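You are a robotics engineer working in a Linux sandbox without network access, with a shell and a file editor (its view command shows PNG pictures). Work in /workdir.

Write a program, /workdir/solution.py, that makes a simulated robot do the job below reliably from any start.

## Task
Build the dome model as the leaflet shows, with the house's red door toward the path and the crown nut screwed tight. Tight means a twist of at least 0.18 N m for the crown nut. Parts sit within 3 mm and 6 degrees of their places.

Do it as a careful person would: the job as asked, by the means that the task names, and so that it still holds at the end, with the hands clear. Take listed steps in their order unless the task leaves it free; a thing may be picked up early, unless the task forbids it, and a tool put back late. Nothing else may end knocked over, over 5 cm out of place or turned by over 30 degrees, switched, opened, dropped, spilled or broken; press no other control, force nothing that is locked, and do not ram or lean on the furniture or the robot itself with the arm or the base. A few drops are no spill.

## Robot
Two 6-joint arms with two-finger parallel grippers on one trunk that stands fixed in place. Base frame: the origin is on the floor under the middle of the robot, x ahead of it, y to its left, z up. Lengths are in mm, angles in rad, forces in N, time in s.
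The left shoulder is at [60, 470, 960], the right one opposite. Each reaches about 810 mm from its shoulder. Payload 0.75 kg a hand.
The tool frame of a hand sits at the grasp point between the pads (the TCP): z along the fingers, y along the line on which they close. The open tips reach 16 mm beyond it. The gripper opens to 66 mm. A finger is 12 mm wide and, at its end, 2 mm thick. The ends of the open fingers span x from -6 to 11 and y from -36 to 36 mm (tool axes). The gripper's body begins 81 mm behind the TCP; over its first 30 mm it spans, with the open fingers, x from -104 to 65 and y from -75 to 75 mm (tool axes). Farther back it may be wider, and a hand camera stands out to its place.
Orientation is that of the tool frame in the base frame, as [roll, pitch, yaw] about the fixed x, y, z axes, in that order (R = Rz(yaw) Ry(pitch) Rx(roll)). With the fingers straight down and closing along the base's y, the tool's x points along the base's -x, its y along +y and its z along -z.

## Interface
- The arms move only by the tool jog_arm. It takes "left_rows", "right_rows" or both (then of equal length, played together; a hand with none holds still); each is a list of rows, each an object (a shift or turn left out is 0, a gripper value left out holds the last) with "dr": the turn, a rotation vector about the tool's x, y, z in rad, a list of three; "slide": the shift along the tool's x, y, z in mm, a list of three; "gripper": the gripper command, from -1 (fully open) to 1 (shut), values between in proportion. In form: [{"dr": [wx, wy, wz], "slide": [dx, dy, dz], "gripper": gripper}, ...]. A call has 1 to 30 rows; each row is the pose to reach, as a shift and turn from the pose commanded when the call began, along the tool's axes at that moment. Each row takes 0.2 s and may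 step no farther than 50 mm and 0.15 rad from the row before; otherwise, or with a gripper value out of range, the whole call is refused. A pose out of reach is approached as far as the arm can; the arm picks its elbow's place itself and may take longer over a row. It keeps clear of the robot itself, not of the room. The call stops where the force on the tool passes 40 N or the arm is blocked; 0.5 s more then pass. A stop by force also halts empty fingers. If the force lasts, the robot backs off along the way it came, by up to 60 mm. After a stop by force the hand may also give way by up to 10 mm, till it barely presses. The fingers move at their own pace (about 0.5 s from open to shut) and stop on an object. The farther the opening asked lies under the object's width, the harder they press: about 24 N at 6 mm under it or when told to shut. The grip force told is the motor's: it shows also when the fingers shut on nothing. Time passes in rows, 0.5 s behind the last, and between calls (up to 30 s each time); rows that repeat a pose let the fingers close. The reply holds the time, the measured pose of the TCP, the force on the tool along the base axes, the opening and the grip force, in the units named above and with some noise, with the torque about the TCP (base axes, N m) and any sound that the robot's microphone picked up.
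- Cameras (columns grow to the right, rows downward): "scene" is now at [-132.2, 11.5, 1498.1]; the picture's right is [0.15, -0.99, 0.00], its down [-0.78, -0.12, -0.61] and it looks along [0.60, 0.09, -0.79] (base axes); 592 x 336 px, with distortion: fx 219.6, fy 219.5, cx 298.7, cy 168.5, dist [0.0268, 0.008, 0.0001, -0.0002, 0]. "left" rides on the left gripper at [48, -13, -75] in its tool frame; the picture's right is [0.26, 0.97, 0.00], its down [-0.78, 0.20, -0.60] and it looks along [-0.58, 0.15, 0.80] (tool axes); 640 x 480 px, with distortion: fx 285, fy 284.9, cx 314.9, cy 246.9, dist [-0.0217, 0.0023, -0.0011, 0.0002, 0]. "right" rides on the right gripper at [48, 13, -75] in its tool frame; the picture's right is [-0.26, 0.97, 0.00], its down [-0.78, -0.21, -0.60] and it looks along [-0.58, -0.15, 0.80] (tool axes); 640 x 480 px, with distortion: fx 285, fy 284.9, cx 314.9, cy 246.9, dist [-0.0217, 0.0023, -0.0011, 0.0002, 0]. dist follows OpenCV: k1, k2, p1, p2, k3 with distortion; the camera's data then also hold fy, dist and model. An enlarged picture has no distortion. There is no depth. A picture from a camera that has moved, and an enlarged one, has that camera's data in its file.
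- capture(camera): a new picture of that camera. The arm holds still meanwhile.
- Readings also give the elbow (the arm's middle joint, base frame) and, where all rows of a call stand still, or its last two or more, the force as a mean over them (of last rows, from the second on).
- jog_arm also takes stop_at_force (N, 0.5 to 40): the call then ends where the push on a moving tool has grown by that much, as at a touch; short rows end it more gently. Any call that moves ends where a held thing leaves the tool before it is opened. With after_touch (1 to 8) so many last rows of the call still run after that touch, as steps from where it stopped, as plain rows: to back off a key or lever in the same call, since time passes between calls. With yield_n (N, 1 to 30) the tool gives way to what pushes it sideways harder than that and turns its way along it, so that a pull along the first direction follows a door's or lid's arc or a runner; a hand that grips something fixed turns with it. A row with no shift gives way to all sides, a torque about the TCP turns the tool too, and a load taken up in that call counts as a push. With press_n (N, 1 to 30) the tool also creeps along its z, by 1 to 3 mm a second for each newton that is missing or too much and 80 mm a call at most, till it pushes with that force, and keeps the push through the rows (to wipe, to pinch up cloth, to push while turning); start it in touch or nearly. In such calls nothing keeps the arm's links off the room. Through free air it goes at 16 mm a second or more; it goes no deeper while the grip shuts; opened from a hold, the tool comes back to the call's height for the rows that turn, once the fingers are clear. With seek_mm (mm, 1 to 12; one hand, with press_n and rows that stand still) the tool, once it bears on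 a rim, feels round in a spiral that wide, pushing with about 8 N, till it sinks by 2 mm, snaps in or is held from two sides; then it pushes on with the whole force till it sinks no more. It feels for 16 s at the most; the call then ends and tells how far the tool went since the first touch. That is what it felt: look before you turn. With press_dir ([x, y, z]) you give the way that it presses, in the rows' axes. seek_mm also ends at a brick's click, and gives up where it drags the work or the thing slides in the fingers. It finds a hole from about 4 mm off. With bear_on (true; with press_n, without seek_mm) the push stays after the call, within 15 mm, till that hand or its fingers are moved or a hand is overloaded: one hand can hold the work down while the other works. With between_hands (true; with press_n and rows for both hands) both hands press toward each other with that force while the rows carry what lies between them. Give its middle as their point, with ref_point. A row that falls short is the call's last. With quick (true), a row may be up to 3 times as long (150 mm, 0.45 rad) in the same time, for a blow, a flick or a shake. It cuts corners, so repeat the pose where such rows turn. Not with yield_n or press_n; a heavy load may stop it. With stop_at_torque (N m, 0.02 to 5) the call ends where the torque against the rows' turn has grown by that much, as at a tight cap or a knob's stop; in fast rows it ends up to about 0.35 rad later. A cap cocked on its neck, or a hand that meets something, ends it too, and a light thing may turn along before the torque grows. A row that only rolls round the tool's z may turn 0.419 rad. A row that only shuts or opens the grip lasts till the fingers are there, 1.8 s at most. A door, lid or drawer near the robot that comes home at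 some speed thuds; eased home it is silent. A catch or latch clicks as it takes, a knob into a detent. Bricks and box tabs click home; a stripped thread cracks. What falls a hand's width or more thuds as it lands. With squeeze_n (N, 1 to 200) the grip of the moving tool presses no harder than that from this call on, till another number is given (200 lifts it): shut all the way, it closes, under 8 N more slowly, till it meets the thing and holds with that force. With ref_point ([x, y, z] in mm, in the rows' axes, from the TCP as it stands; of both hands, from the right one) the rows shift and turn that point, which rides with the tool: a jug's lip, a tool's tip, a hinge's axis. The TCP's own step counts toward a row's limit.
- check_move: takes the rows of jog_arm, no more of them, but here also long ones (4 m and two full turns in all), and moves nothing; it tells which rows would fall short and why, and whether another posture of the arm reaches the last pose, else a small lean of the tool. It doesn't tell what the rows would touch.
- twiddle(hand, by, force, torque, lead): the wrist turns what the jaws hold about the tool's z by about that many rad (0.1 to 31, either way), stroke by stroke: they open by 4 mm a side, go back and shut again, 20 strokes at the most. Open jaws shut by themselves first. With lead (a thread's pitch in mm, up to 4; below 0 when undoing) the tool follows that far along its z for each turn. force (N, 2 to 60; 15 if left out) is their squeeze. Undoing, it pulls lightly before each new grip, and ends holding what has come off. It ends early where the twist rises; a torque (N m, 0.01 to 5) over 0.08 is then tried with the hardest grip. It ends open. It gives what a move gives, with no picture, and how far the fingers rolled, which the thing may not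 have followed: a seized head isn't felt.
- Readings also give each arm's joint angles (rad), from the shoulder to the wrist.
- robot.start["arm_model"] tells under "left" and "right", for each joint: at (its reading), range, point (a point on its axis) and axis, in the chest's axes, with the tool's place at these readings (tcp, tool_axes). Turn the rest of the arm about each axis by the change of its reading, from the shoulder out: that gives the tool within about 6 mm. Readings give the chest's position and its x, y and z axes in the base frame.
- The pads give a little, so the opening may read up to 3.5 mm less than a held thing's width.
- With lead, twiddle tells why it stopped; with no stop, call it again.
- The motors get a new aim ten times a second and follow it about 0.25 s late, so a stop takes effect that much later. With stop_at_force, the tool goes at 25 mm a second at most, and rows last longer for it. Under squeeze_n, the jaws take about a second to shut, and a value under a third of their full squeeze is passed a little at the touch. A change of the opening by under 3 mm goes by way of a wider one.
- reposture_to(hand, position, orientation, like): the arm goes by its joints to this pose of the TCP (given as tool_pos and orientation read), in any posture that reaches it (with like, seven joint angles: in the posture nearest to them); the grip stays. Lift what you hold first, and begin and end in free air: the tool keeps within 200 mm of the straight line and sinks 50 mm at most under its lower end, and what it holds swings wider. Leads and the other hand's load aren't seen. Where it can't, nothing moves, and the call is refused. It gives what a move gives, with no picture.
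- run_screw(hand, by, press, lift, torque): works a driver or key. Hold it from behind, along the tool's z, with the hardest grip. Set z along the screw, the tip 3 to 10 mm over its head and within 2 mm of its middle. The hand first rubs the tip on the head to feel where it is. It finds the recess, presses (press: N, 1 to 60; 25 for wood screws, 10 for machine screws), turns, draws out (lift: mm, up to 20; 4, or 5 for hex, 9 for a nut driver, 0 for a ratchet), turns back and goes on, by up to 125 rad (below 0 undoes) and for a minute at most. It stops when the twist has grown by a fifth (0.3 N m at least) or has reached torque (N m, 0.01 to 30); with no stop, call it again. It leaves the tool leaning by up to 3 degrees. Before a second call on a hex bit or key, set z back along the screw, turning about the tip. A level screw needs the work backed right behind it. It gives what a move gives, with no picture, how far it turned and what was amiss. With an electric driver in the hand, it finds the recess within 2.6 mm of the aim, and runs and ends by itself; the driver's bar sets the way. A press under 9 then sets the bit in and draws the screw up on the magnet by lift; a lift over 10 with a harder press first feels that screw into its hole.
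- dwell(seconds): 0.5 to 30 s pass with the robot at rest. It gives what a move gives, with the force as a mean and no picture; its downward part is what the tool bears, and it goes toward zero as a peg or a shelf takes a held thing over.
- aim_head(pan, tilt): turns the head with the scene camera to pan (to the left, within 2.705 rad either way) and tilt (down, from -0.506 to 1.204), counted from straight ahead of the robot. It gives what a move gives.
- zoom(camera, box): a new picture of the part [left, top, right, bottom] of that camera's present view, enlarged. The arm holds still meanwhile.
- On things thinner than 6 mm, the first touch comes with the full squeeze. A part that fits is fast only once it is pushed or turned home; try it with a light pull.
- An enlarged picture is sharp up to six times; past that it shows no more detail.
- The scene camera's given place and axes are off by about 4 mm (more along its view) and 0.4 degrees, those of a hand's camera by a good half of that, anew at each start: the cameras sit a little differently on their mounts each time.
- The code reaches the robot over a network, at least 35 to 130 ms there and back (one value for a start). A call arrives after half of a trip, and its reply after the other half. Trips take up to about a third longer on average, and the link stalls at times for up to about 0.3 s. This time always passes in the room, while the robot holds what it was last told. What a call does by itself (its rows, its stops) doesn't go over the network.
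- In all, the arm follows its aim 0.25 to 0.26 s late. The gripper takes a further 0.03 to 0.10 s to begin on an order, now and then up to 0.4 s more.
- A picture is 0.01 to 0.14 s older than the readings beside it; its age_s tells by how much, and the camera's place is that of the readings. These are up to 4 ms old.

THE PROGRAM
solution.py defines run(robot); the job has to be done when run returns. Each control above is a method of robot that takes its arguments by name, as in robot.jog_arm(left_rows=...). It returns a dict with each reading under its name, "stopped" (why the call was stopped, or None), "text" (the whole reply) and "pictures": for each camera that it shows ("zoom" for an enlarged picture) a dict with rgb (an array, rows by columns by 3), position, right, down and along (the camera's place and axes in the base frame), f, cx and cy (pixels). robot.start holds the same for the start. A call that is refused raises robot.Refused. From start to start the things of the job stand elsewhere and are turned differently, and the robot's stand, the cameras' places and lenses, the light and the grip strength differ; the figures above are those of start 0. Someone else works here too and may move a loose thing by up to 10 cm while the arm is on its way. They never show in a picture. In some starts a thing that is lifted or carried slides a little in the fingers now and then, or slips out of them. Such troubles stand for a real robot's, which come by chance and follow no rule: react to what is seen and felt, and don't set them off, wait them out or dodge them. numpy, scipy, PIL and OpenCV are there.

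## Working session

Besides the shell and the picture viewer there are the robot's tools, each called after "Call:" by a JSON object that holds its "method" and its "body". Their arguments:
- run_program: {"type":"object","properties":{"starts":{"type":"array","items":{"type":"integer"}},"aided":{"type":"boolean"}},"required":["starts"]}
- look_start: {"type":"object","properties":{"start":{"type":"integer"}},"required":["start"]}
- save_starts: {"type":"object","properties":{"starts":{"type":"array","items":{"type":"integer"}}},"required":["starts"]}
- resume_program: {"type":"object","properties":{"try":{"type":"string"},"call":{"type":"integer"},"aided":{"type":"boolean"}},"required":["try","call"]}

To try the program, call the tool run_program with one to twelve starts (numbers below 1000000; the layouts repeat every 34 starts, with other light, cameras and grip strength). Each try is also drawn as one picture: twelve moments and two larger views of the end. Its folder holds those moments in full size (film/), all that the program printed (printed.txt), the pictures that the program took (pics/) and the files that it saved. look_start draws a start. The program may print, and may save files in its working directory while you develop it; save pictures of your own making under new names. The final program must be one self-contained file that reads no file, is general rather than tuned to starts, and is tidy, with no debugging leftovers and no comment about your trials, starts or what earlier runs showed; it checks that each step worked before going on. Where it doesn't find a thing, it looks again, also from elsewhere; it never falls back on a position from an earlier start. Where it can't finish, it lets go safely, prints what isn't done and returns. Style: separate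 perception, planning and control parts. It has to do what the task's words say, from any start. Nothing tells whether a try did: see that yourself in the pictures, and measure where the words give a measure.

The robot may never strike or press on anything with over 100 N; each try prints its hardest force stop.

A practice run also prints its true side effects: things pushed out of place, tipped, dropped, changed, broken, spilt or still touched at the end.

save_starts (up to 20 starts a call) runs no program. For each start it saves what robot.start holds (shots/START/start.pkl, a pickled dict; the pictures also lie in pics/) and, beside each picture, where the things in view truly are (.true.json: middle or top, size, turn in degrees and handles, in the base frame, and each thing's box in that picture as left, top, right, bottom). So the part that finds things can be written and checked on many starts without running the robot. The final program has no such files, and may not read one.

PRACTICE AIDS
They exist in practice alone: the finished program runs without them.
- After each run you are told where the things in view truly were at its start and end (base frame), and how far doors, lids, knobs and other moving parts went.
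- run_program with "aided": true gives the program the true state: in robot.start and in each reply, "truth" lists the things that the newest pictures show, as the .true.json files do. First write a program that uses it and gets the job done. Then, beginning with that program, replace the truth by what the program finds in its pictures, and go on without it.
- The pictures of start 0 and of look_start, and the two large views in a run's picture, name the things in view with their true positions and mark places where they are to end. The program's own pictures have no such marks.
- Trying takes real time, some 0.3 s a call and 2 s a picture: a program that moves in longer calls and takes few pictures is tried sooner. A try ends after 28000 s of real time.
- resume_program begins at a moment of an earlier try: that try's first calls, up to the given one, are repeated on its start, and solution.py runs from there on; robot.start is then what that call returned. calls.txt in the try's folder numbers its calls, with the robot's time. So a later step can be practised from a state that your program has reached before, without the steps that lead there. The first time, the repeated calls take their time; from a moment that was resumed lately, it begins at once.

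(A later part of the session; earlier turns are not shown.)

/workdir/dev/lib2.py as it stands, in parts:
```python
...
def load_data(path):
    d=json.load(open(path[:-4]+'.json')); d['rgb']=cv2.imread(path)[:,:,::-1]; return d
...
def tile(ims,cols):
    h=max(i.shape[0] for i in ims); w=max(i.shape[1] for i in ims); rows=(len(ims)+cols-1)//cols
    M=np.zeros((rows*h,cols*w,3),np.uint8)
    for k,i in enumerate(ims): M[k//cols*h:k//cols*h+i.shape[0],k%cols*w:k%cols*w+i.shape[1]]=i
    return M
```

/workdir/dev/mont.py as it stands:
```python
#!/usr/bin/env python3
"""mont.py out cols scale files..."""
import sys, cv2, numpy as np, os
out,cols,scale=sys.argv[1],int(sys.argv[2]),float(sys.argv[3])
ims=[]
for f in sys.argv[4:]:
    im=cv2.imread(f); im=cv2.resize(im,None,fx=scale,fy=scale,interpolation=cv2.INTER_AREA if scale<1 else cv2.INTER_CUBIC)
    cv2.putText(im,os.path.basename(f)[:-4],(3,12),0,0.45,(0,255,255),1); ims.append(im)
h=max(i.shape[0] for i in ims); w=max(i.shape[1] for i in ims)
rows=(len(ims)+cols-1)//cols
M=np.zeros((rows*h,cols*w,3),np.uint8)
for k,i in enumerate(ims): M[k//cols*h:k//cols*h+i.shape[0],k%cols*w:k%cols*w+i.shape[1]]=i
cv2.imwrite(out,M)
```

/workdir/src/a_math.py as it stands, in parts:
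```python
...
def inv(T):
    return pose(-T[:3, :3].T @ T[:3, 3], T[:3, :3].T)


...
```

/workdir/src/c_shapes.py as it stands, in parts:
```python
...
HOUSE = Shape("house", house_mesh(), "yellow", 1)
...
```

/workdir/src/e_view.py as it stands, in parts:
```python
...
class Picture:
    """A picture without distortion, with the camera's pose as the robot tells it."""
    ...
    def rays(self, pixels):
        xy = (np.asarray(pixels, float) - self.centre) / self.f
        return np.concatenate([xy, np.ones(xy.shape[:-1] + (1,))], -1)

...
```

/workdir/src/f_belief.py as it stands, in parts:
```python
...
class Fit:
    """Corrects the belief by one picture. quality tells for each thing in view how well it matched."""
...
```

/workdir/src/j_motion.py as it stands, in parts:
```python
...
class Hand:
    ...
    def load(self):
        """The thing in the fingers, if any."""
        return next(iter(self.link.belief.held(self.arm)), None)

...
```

Call:
{"method": "resume_program", "body": {"try": "runs/014_start8", "call": 25}}

```text
start 8: the program ran to its end; ended at 104 s after 32 calls; force stops 0; side effects: none; picture: runs/015_start8/film.png
truly, at the start (base frame, mm): plywood rib middle [495.0, 500.0, 818.0], turned 180.0 degrees; plywood rib middle [495.0, 463.0, 818.0], turned 180.0 degrees; plywood rib middle [495.0, 426.0, 818.0], turned 180.0 degrees; plywood rib middle [495.0, 389.0, 818.0], turned 180.0 degrees; plywood rib middle [495.0, 352.0, 818.0], turned 180.0 degrees; plywood rib middle [495.0, 315.0, 818.0], turned 180.0 degrees; model tree middle [403.0, 308.0, 770.0], turned -65.0 degrees; model tree middle [311.0, 322.0, 779.0], turned -115.0 degrees; dome mast middle [353.0, 566.0, 816.0], turned 150.0 degrees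; model house middle [359.0, -291.0, 756.0], turned 33.0 degrees; house roof middle [333.0, -127.0, 753.0], turned 17.0 degrees; pink hoop middle [555.0, -284.0, 746.0], turned 77.0 degrees; crown nut middle [525.0, -104.0, 748.0], turned 13.0 degrees; round turf base middle [420.0, 100.0, 761.0], turned -90.0 degrees; leaflet middle [744.0, 128.0, 873.0], turned -83.0 degrees
truly, at the end (base frame, mm): plywood rib middle [495.0, 500.0, 818.0], turned 180.0 degrees; plywood rib middle [495.0, 463.0, 818.0], turned 180.0 degrees; plywood rib middle [495.0, 426.0, 818.0], turned 180.0 degrees; plywood rib middle [495.0, 389.0, 818.0], turned 180.0 degrees; plywood rib middle [495.0, 352.0, 818.0], turned 180.0 degrees; plywood rib middle [495.0, 315.0, 818.0], turned 180.0 degrees; model tree middle [403.0, 308.0, 770.0], turned -65.0 degrees; model tree middle [311.0, 322.0, 779.0], turned -115.0 degrees; dome mast middle [353.0, 566.0, 816.0], turned 150.0 degrees; model house middle [357.0, 96.0, 774.0], turned -90.0 degrees; house roof middle [333.0, -127.0, 753.0], turned 17.0 degrees; pink hoop middle [555.0, -284.0, 746.0], turned 77.0 degrees; crown nut middle [525.0, -104.0, 748.0], turned 13.0 degrees; round turf base middle [419.0, 97.0, 761.0], turned -89.0 degrees; leaflet middle [744.0, 128.0, 873.0], turned -83.0 degrees
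st position: [0.1, 0.0, 959.9]
chest axes: [[1.0, 0.0, 0.0001], [0.0, 1.0, 0.0], [-0.0001, 0.0, 1.0]]
head pan, tilt: [0.305, 0.881]
   [32] look left: base:0.59/266 house:0.40/113 cam [ 0.15  0.31 -0.27  0.05 -0.01  0.  ]
slid [ 0.92  0.22 -0.15  0.18 -1.65 -0.02] off [0.46 7.03 5.55 1.69 0.09 1.58]
(-2, -2.5, 0) [ 2.95  3.25 -8.89  0.16 -0.16  0.09]
seek 3.2 s [ 2.06  2.8  -8.5 ] {'stopped': 'stopped in row 2 (right hand): it sank and bears again, or is held from two sides; the commanded pose is now the measured one', 'the right tool went since the first touch': [1.3, 1.2, -5.4], 'stopped in row 2 (right hand)': 'it sank and bears again, or is held from two sides; the commanded pose is now the measured one'} [0.9, 1.7, 1.4]
[ 0.75  0.02 -0.52 -0.77  0.07  0.4 ]
   [38] look left: base:0.55/284 house:0.70/47 cam [ 0.5   0.51  0.13 -0.01 -0.01  0.02]
slid [ 0.09  0.   -0.05 -0.02 -0.31  0.12] off [ 0.13 -0.76  0.44  0.05  0.44 -0.29]
(0, 0, 0) [  0.12   0.7  -10.4    0.09  -0.02   0.04]
seek 6.3 s [-1.11 -2.87 -9.83] {'stopped': 'stopped in row 2 (right hand): it sank and bears again, or is held from two sides; the commanded pose is now the measured one', 'the right tool went since the first touch': [-1.6, -3.5, -5.3], 'stopped in row 2 (right hand)': 'it sank and bears again, or is held from two sides; the commanded pose is now the measured one'} [0.2, 0.1, 0.9]
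[ 1.07  2.7  -0.82 -1.78  0.36 -0.09]
   [44] look left: base:0.25/282 house:0.70/51 cam [ 0.07  0.29  0.05  0.   -0.   -0.  ]
slid [-0.02  0.14 -0.17 -0.13 -0.27 -0.17] off [ 2.69 -0.89  0.62  0.24  1.51 -0.09]
   go right nodes 4 plan 0.0s err [-1.8   0.5   0.62] trim [-0.09  1.51  0.38  1.05 -7.52  1.43]
   [49] look left: base:0.25/261 house:0.60/121 cam [ 0.07  0.42 -0.23 -0.   -0.    0.  ]
[ 3.33 -1.58  0.62  0.05  0.08  0.09]
   [50] look scene: base:0.34/193 house:0.46/23 cam [-0.1  -0.05  0.06 -0.    0.01 -0.  ]
== checkpoint 50 house done
   go left nodes 4 plan 0.0s err [5.27 1.96 3.82] trim [-7.22 11.04 -5.67 -2.92  0.57 -2.53]
   [52] look left: base:0.26/291 house:0.45/121 cam [ 1.31  0.06  0.8  -0.06  0.05  0.16]
   go left nodes 4 plan 0.1s err [-2.21 -1.12 -0.8 ] trim [-4.73  7.96 -6.54  0.75 -5.11 -1.69]
   [55] look left: base:0.40/313 house:0.51/88 cam [ 2.59  1.34 -1.47  0.25 -0.46  0.44]
   go left nodes 4 plan 0.1s err [-2.35 -0.24 -0.33] trim [ -2.24  18.89 -27.7   -1.33   5.16 -10.16]
   [57] look left: base:0.38/287 house:0.37/99 cam [ 1.27  0.27  1.34 -0.23 -0.36  0.17]
```

```bash
cd /workdir/runs/015_start8 && head -12 printed.txt | cut -c1-420; ../../dev/mont.py /tmp/m.png 3 0.9 ov_0027.jpg ov_0028.jpg ov_0032.jpg ov_0038.jpg ov_0049.jpg ov_0050.jpg ov_0052.jpg ov_0055.jpg ov_0057.jpg; ls
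```

```text
   go left nodes 4 plan 0.2s err [-1.39  0.9   1.42] trim [  3.42   6.98 -11.01  -3.15   5.51   3.28]
   [28] look left: base:0.63/242 roof:0.58/65 rack:0.62/62 strip:0.58/43 rib:0.40/37 rib:0.59/22 house:0.55/19 rib:0.21/12 cam [ 0.25 -3.39 -3.71  1.96 -0.41  0.08]
   [29] look left: base:0.58/279 house:0.47/115 cam [-0.52  0.27 -0.52  0.07  0.05  0.05]
(2.5, 1.5, 0) [-2.95 -1.59 -8.14  0.36  0.21 -0.07]
seek 17.6 s [ 3.38 -1.97 -2.55] {'stopped': None, 'the right tool went since the first touch': [1.7, -4.1, -1.0]} [-0.1, 0.7, 8.3]
[-6.71 -0.63 -5.89 -1.77  1.47 -1.63]
clock: 62.1
left_tool_pos: [185.2, -0.6, 910.6]
left_orientation: [2.977, 0.585, -2.925]
left_contact_force: [-0.1, 2.5, 1.3]
left_mean force: [-0.17, 2.4, 0.54]
left_ft_torque: [0.04, -0.02, -0.03]
calls.pkl
calls.txt
ck_50.pkl
film
film.png
ov_0028.jpg
ov_0029.jpg
ov_0032.jpg
ov_0038.jpg
ov_0044.jpg
ov_0049.jpg
ov_0050.jpg
ov_0052.jpg
ov_0055.jpg
ov_0057.jpg
pics
printed.txt
solution.py[ WARN:0@0.009] global loadsave.cpp:275 findDecoder imread_('ov_0027.jpg'): can't open/read file: check file path/integrity
Traceback (most recent call last):
  File "/workdir/runs/015_start8/../../dev/mont.py", line 7, in <module>
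    im=cv2.imread(f); im=cv2.resize(im,None,fx=scale,fy=scale,interpolation=cv2.INTER_AREA if scale<1 else cv2.INTER_CUBIC)
                         ~~~~~~~~~~^^^^^^^^^^^^^^^^^^^^^^^^^^^^^^^^^^^^^^^^^^^^^^^^^^^^^^^^^^^^^^^^^^^^^^^^^^^^^^^^^^^^^^^^
cv2.error: OpenCV(4.12.0) /io/opencv/modules/imgproc/src/resize.cpp:4208: error: (-215:Assertion failed) !ssize.empty() in function 'resize'
```

View /tmp/m.png

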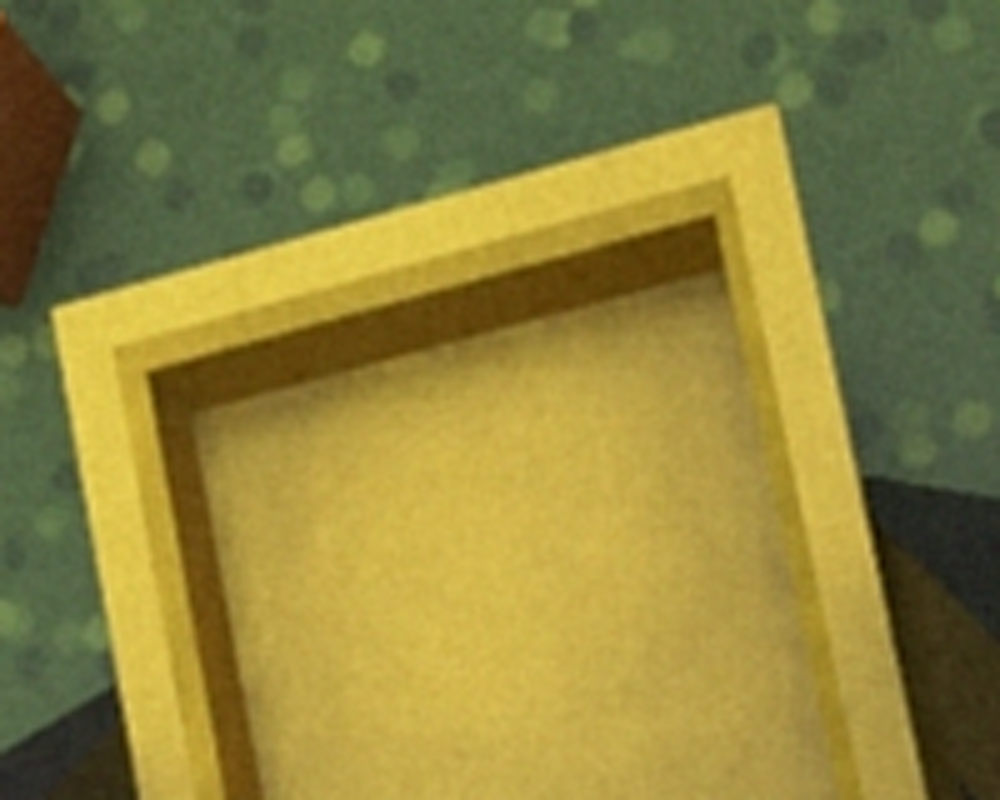

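```bash
cd /workdir/runs/015_start8 && ../../dev/mont.py /tmp/m.png 3 0.9 ov_0028.jpg ov_0029.jpg ov_0032.jpg ov_0038.jpg ov_0049.jpg ov_0050.jpg ov_0052.jpg ov_0055.jpg ov_0057.jpg
```

```text
(no output)
```

View /tmp/m.png

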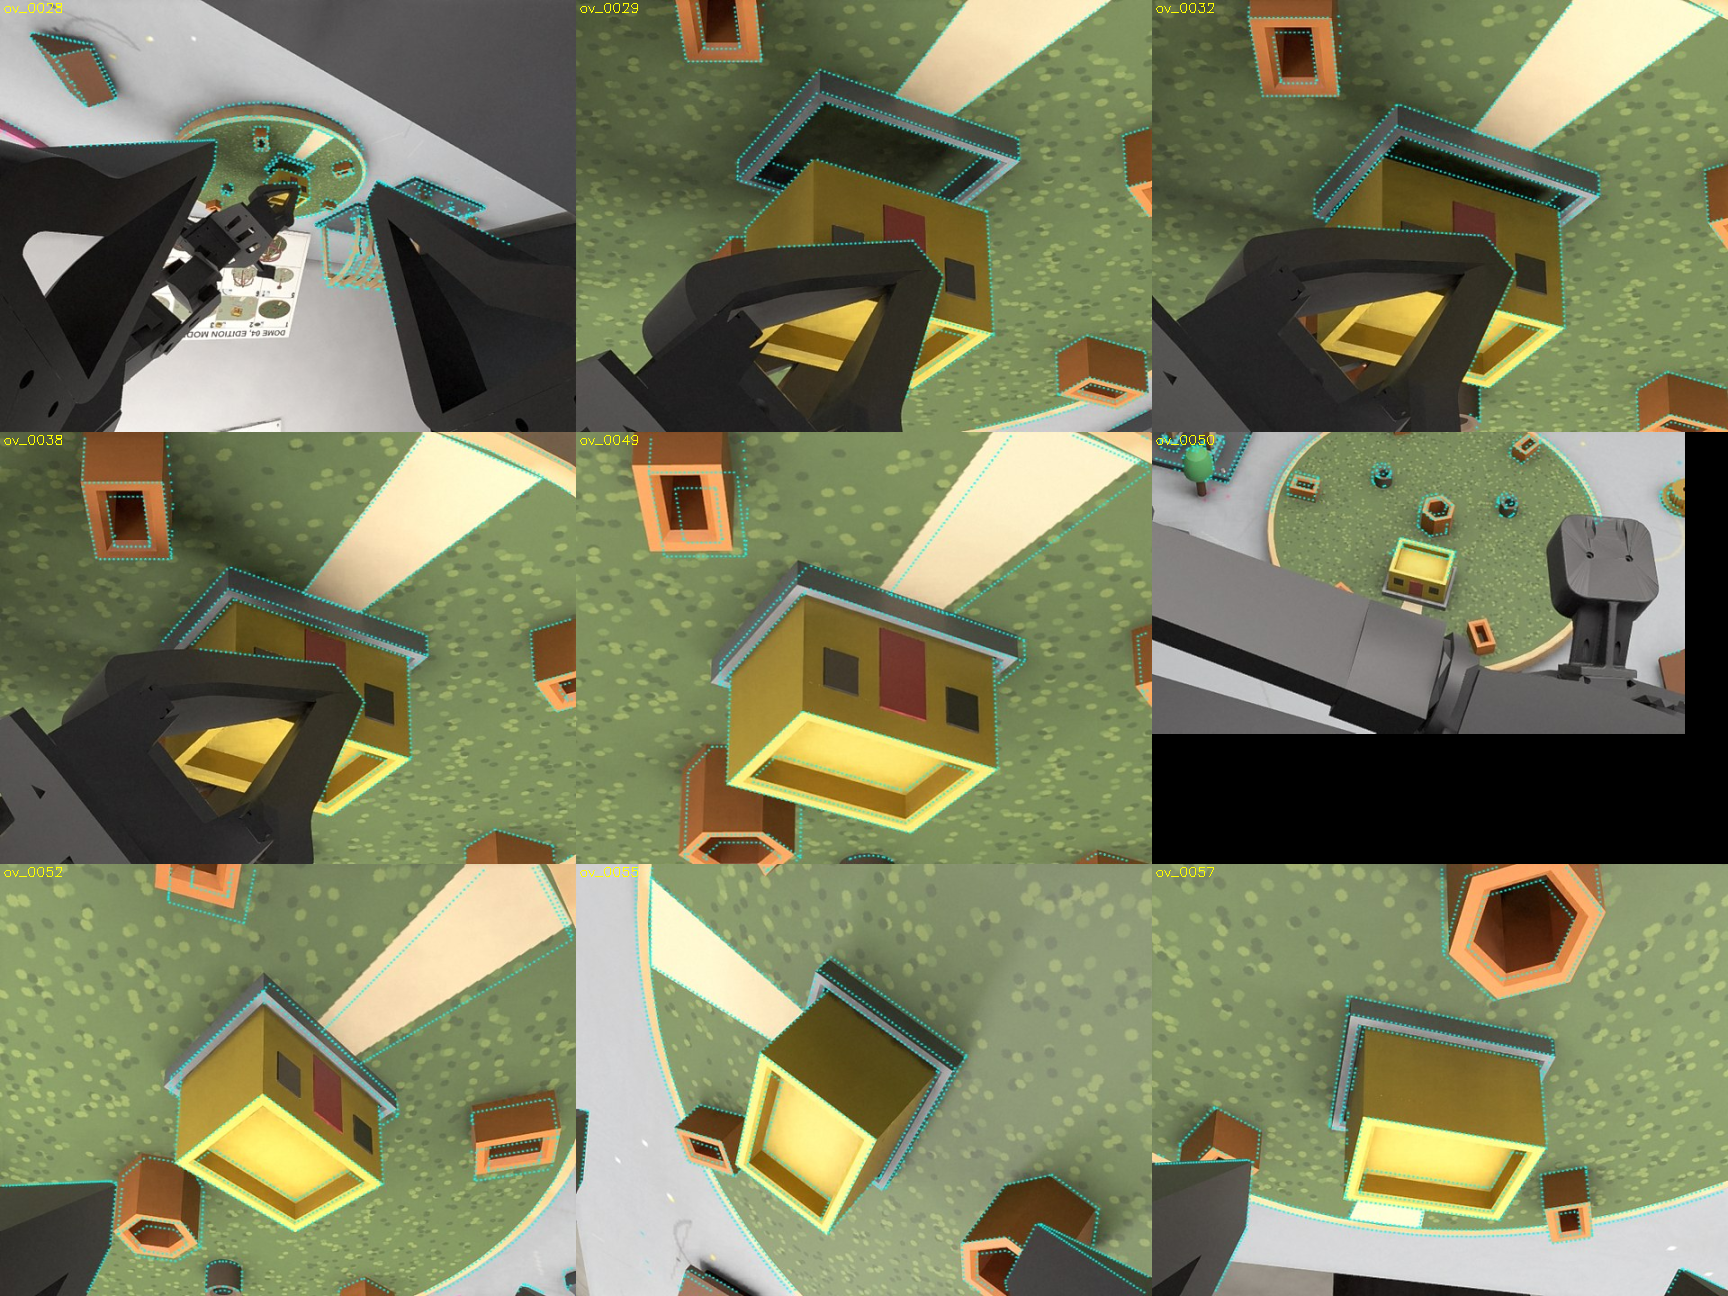

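```bash
cd /workdir && cat >> dev/lib2.py <<'EOF'
def calls_of(run):
    out=[]
    with open(f'/workdir/runs/{run}/calls.pkl','rb') as f:
        try:
            while 1: out.append(pickle.load(f))
        except EOFError: pass
    return out
def pics_of(run):
    """call number -> picture path"""
    cs=[c for c in calls_of(run) if c[1] in('zoom','capture')]
    fs=[f for f in sorted(glob.glob(f'/workdir/runs/{run}/pics/*.png'),key=lambda f:int(os.path.basename(f).split('_')[0])) if not os.path.basename(f).startswith('000_')]
    return {c[0]:f for c,f in zip(cs,fs[-len(cs):])}
class _Dummy: pass
def load_ck(path):
    g=globals()
    class U(pickle.Unpickler):
        def persistent_load(s,p): return None if p[0]=='r' else g.get(p[1],_Dummy) if p[0]=='g' else g[p[1]].mesh
    return U(open(path,'rb')).load()
EOF
cd dev && python3 - <<'P'
from lib2 import *
ps=pics_of('015_start8'); print(ps)
a=cv2.imread(ps[49]); b=cv2.imread(ps[57]); c=cv2.imread(ps[29])
g=lambda im:(255*(im/255.)**0.9).astype(np.uint8)
ims=[cv2.resize(a[0:160,30:230],None,fx=4,fy=4,interpolation=cv2.INTER_CUBIC),cv2.resize(b[0:160,310:510],None,fx=4,fy=4,interpolation=cv2.INTER_CUBIC),cv2.resize(c[60:220,170:370],None,fx=4,fy=4,interpolation=cv2.INTER_CUBIC),cv2.resize(a[300:460,150:350],None,fx=4,fy=4,interpolation=cv2.INTER_CUBIC)]
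cv2.imwrite('/tmp/m.png',g(tile(ims,2)))
P
```

```text
{28: '/workdir/runs/015_start8/pics/034_zoom.png', 29: '/workdir/runs/015_start8/pics/035_zoom.png', 32: '/workdir/runs/015_start8/pics/039_zoom.png', 38: '/workdir/runs/015_start8/pics/046_zoom.png', 44: '/workdir/runs/015_start8/pics/053_zoom.png', 49: '/workdir/runs/015_start8/pics/059_zoom.png', 50: '/workdir/runs/015_start8/pics/060_zoom.png', 52: '/workdir/runs/015_start8/pics/062_zoom.png', 55: '/workdir/runs/015_start8/pics/066_zoom.png', 57: '/workdir/runs/015_start8/pics/069_zoom.png'}
```

View /tmp/m.png

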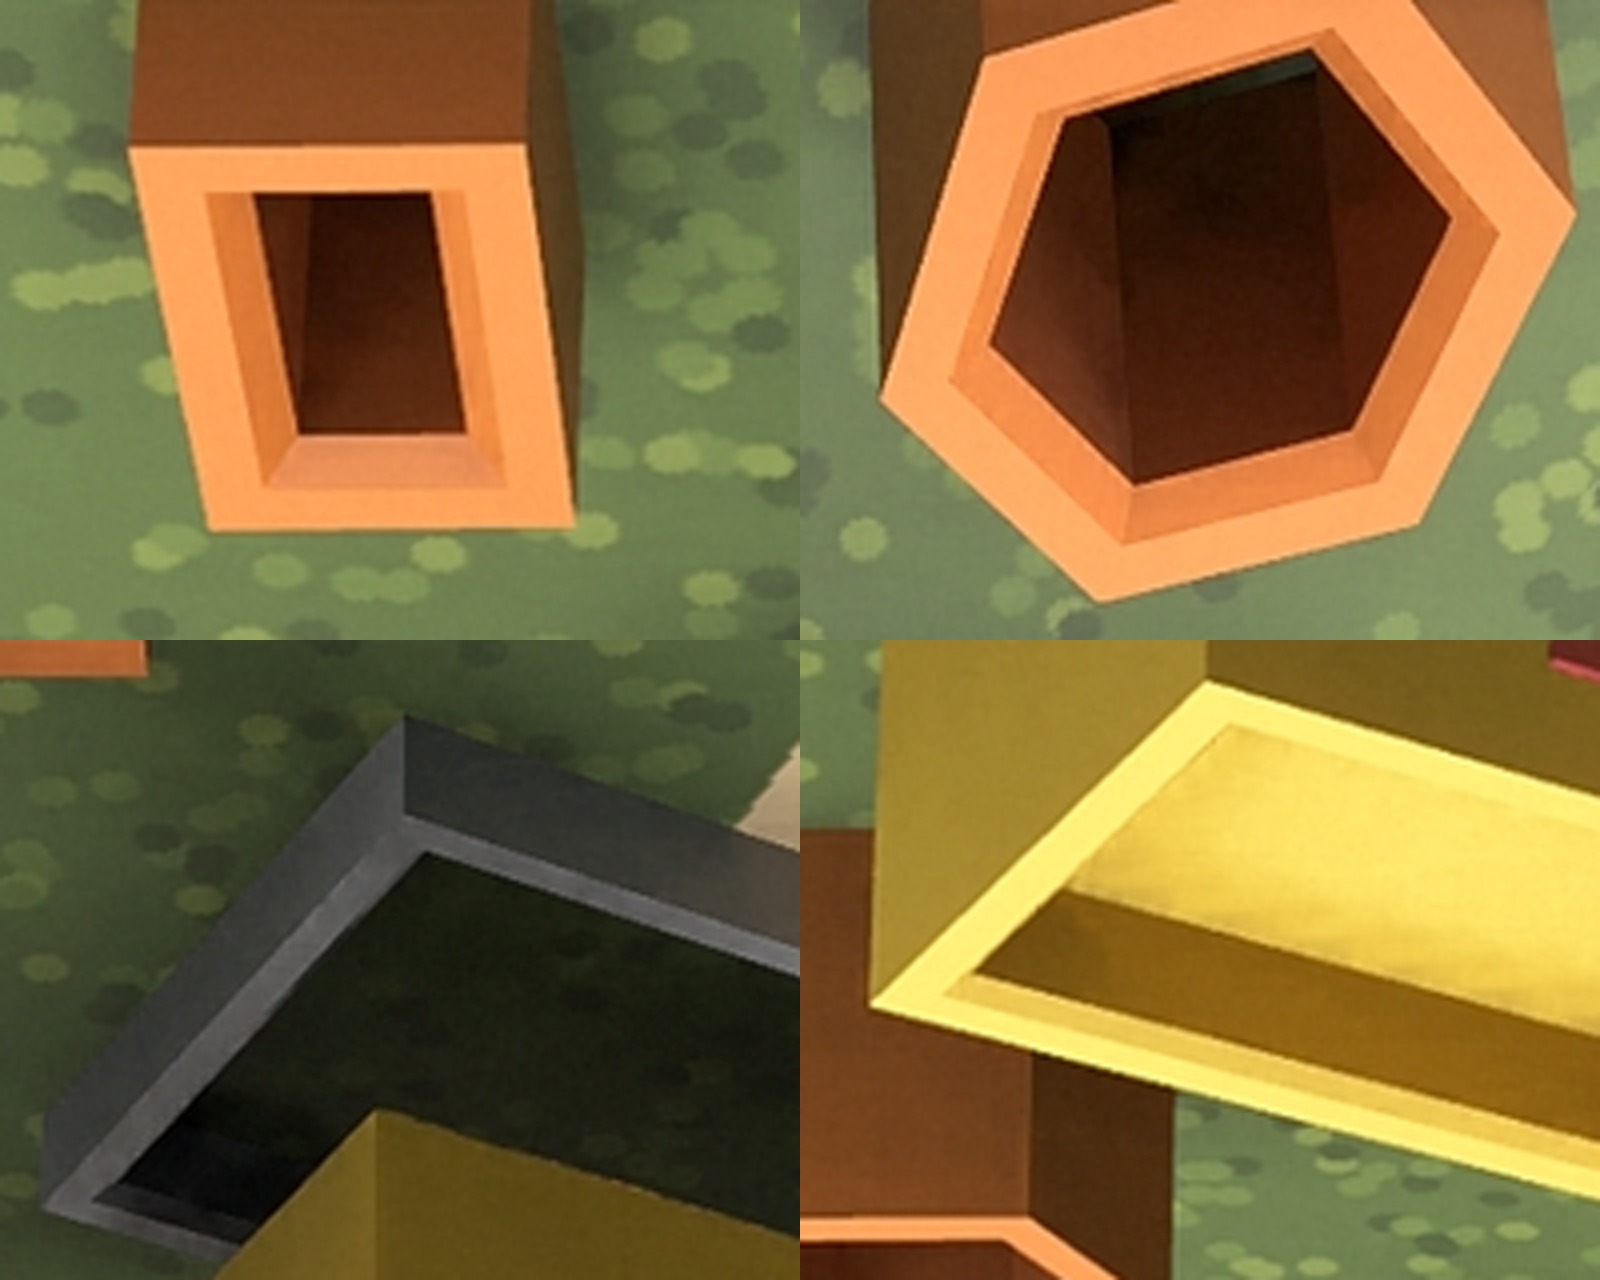

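```bash
cd /workdir && cat dev/lib.py; cat dev/fit_base2.py
```

```text
import sys, json, glob, pickle, os
for f in ('a_math','b_mesh','e_view'): exec(open(f'/workdir/src/{f}.py').read())
np.set_printoptions(precision=3, suppress=True, linewidth=170)
def load_pic(path):
    d=json.load(open(path[:-4]+'.json')); d['rgb']=cv2.imread(path)[:,:,::-1]; p=Picture(d); p.path=path; p.cam=p.told.copy(); return p
def overlay(pic,cam,items,scale=2,crop=None,dots=True):
    dr=Drawing(pic,cam,items); im=cv2.resize(pic.rgb[:,:,::-1].copy(),None,fx=scale,fy=scale,interpolation=cv2.INTER_CUBIC)
    for m,T in items:
        e=Edges(dr,m,inv(cam)@T,spacing=3,most=5000)
        for p in e.pixel: cv2.circle(im,tuple(np.round(((p+0.5)*scale-0.5)*16).astype(int)),10,(255,255,0),-1,cv2.LINE_AA,4)
    if crop is not None: im=im[crop[1]*scale:crop[3]*scale,crop[0]*scale:crop[2]*scale]
    return im
def coarse(pic,cam,items,reach=60,step=3):
    dr=Drawing(pic,cam,items); g=np.arange(-reach,reach+1,step); S=np.stack(np.meshgrid(g,g),-1).reshape(-1,2); tot=0; px=[]
    for m,T in items:
        e=Edges(dr,m,inv(cam)@T,most=250)
        if len(e)==0: continue
        P=e.pixel[:,None]+S[None]; n=e.normal[:,None]*(step*0.6+1)
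        tot=tot+e.strength(pic.colours(P-n),pic.colours(P+n)).sum(0); px.append(e.pixel)
    s=S[np.argmax(tot)]; c=np.concatenate(px).mean(0)
    return cam@pose(R=turn_between(unit(pic.rays(c+s)),unit(pic.rays(c))))
def bundle(pics,make,par,free,rounds=3,reach=10,camsig=(5,0.03),verbose=True,fixcam=False,sig=None,extra=None,share=None):
    """make(par)->list of (mesh,T); fits free params and camera poses. share: pic index -> index whose pose it shares"""
    par=dict(par); par0=dict(par); nf=len(free); share=share or {}
    for rd in range(rounds):
        def items_of(p):
            it=make(p); return it
        items=items_of(par); W0=[apply(T,m.points) for m,T in items]
        dW=[]
        for k in free:
            p=dict(par); p[k]+=1e-3; dW.append([(apply(T,m.points)-w)/1e-3 for (m,T),w in zip(items_of(p),W0)])
        obs=[]
        for v,pic in enumerate(pics):
            pic.cam=pics[share.get(v,v)].cam
            dr=Drawing(pic,pic.cam,items+(extra(pic) if extra else []))
            for o,(m,T) in enumerate(items):
                rel=inv(pic.cam)@T; e=Edges(dr,m,rel,spacing=4,most=1500)
                if len(e)==0: continue
                off,J=e.jacobian(rel); pw=J[:,:3]@T[:3,:3].T
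                Jp=np.stack([((d[o][e.ends[:,0]]*(1-e.share)+d[o][e.ends[:,1]]*e.share)*pw).sum(1) for d in dW],1) if nf else np.zeros((len(e),0))
                pc=apply(rel,e.points); pl=pw@pic.cam[:3,:3]
                obs.append((share.get(v,v),Jp,-np.c_[pl,np.cross(pc,pl)],*e.search(reach)))
        N=nf+6*len(pics); x=np.zeros(N)
        pri=np.r_[[1/(sig or {}).get(k,5.0)**2 for k in free],np.tile(np.repeat(1/np.array(camsig)**2,3),len(pics))]
        if fixcam: pri[nf:]=1e12
        x0=np.r_[[par0[k]-par[k] for k in free],np.zeros(6*len(pics))]
        for s in np.r_[np.geomspace(reach*0.6,0.8,8),0.8,0.8]:
            H=np.diag(pri); b=pri*(x0-x); rs=[];ws=[]
            for v,Jp,Jc,pl,st in obs:
                idx=np.r_[np.arange(nf),nf+6*v+np.arange(6)]; J=np.c_[Jp,Jc]
                r,w=settle(J@x[idx],pl,st,s); rs.append(r); ws.append(w); w=w/max(s,1)**2
                H[np.ix_(idx,idx)]+=J.T@(J*w[:,None]); b[idx]+=J.T@(w*r)
            x+=np.linalg.solve(H,b)
        for i,k in enumerate(free): par[k]+=x[i]
        for v,pic in enumerate(pics):
            if v not in share: pic.cam=pic.cam@from_twist(x[nf+6*v:nf+6*v+6])
        for v in share: pics[v].cam=pics[share[v]].cam
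        r=np.concatenate(rs);w=np.concatenate(ws)
        if verbose: print('round',rd,'n',len(r),'w',w.mean().round(3),'rms',np.sqrt((w*r*r).sum()/w.sum()).round(3))
        reach=max(4,reach*2//3)
    C=np.linalg.inv(H)
    if verbose: print(', '.join(f'{k}={par[k]:.2f}({np.sqrt(C[i,i]):.2f})' for i,k in enumerate(free)))
    return par
def tile(ims,cols):
    h=max(i.shape[0] for i in ims); w=max(i.shape[1] for i in ims); rows=(len(ims)+cols-1)//cols
    M=np.zeros((rows*h,cols*w,3),np.uint8)
    for k,i in enumerate(ims): M[k//cols*h:k//cols*h+i.shape[0],k%cols*w:k%cols*w+i.shape[1]]=i
    return M
from fit_base import *
B=pose((420,100,740)); make=lambda p:[(base(p),B)]
fs=sorted(glob.glob('/workdir/runs/006_start8/pics/*.png'))[3:]
pics=[load_pic(f) for f in fs]
caps=[p for p in pics if 'zoom' not in p.path]
for p in caps:
    p.cam=coarse(p,p.cam,make(par),45)
    bundle([p],make,par,[],rounds=3,reach=20,camsig=(15,0.05),verbose=False)
par=bundle(caps,make,par,[k for k in par],rounds=3,reach=6,sig=dict(px=0.1,hz=1))
for i,p in enumerate(pics):
    if 'zoom' in p.path and i>0: p.cam=pics[i-1].cam.copy()
pics[0].cam=coarse(pics[0],pics[0].cam,make(par),20)
par=bundle(pics,make,par,[k for k in par],rounds=3,reach=6,sig=dict(px=0.1))
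pickle.dump((par,[(p.path,p.cam,p.told) for p in pics]),open('base_fit.pkl','wb'))
for p in pics: print(p.path[-13:],to_twist(inv(p.told)@p.cam)*np.r_[1,1,1,[1/DEG]*3])
cv2.imwrite('/tmp/m.png',tile([overlay(p,p.cam,make(par),1) for p in (pics[2],pics[22],pics[21],pics[34])],2))
```

```bash
cd /workdir/dev && python3 - <<'P'
from lib2 import *
B,L,H,E=load_ck('/workdir/runs/015_start8/ck_50.pkl')
ps=pics_of('015_start8'); p=Picture(load_data(ps[49]))
th=[t for t in B.things if t.shape is HOUSE][0]
f=Fit(B,'left',p); cam=inv(th.pose)@f.camera_pose
for u in [(879,628),(924,641),(927,721),(881,706),(823,647),(858,657),(859,692),(824,682),(945,688),(978,697),(978,732),(946,722)]:
    px=(np.array(u)-(576,432)+.5)/0.9-.5; d=cam[:3,:3]@p.rays(px); o=cam[:3,3]; print(o+d*(-17.2-o[1])/d[1])
for u in [(900,679),(840,670),(962,710),(770,690),(860,740),(800,740)]:
    px=((np.array(u)-(576,432))/0.9).astype(int); print(u,p.rgb[px[1]-2:px[1]+3,px[0]-2:px[0]+3].mean((0,1)))
P
```

```text
[  5.557 -17.2     7.413]
[ -5.343 -17.2     6.917]
[ -5.739 -17.2    25.87 ]
[  5.178 -17.2    25.665]
[ 18.556 -17.2    16.231]
[ 10.517 -17.2    15.941]
[ 10.279 -17.2    24.   ]
[ 18.25 -17.2   24.19]
[-10.322 -17.2    16.672]
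[-18.579 -17.2    16.287]
[-18.302 -17.2    24.757]
[-10.38  -17.2    24.727]
(900, 679) [90.88 35.32 26.24]
(840, 670) [46.08 39.88 28.12]
(962, 710) [28.84 27.76 18.16]
(770, 690) [147.6  119.52  38.08]
(860, 740) [254.68 229.48  98.12]
(800, 740) [246.04 208.28  75.4 ]
```

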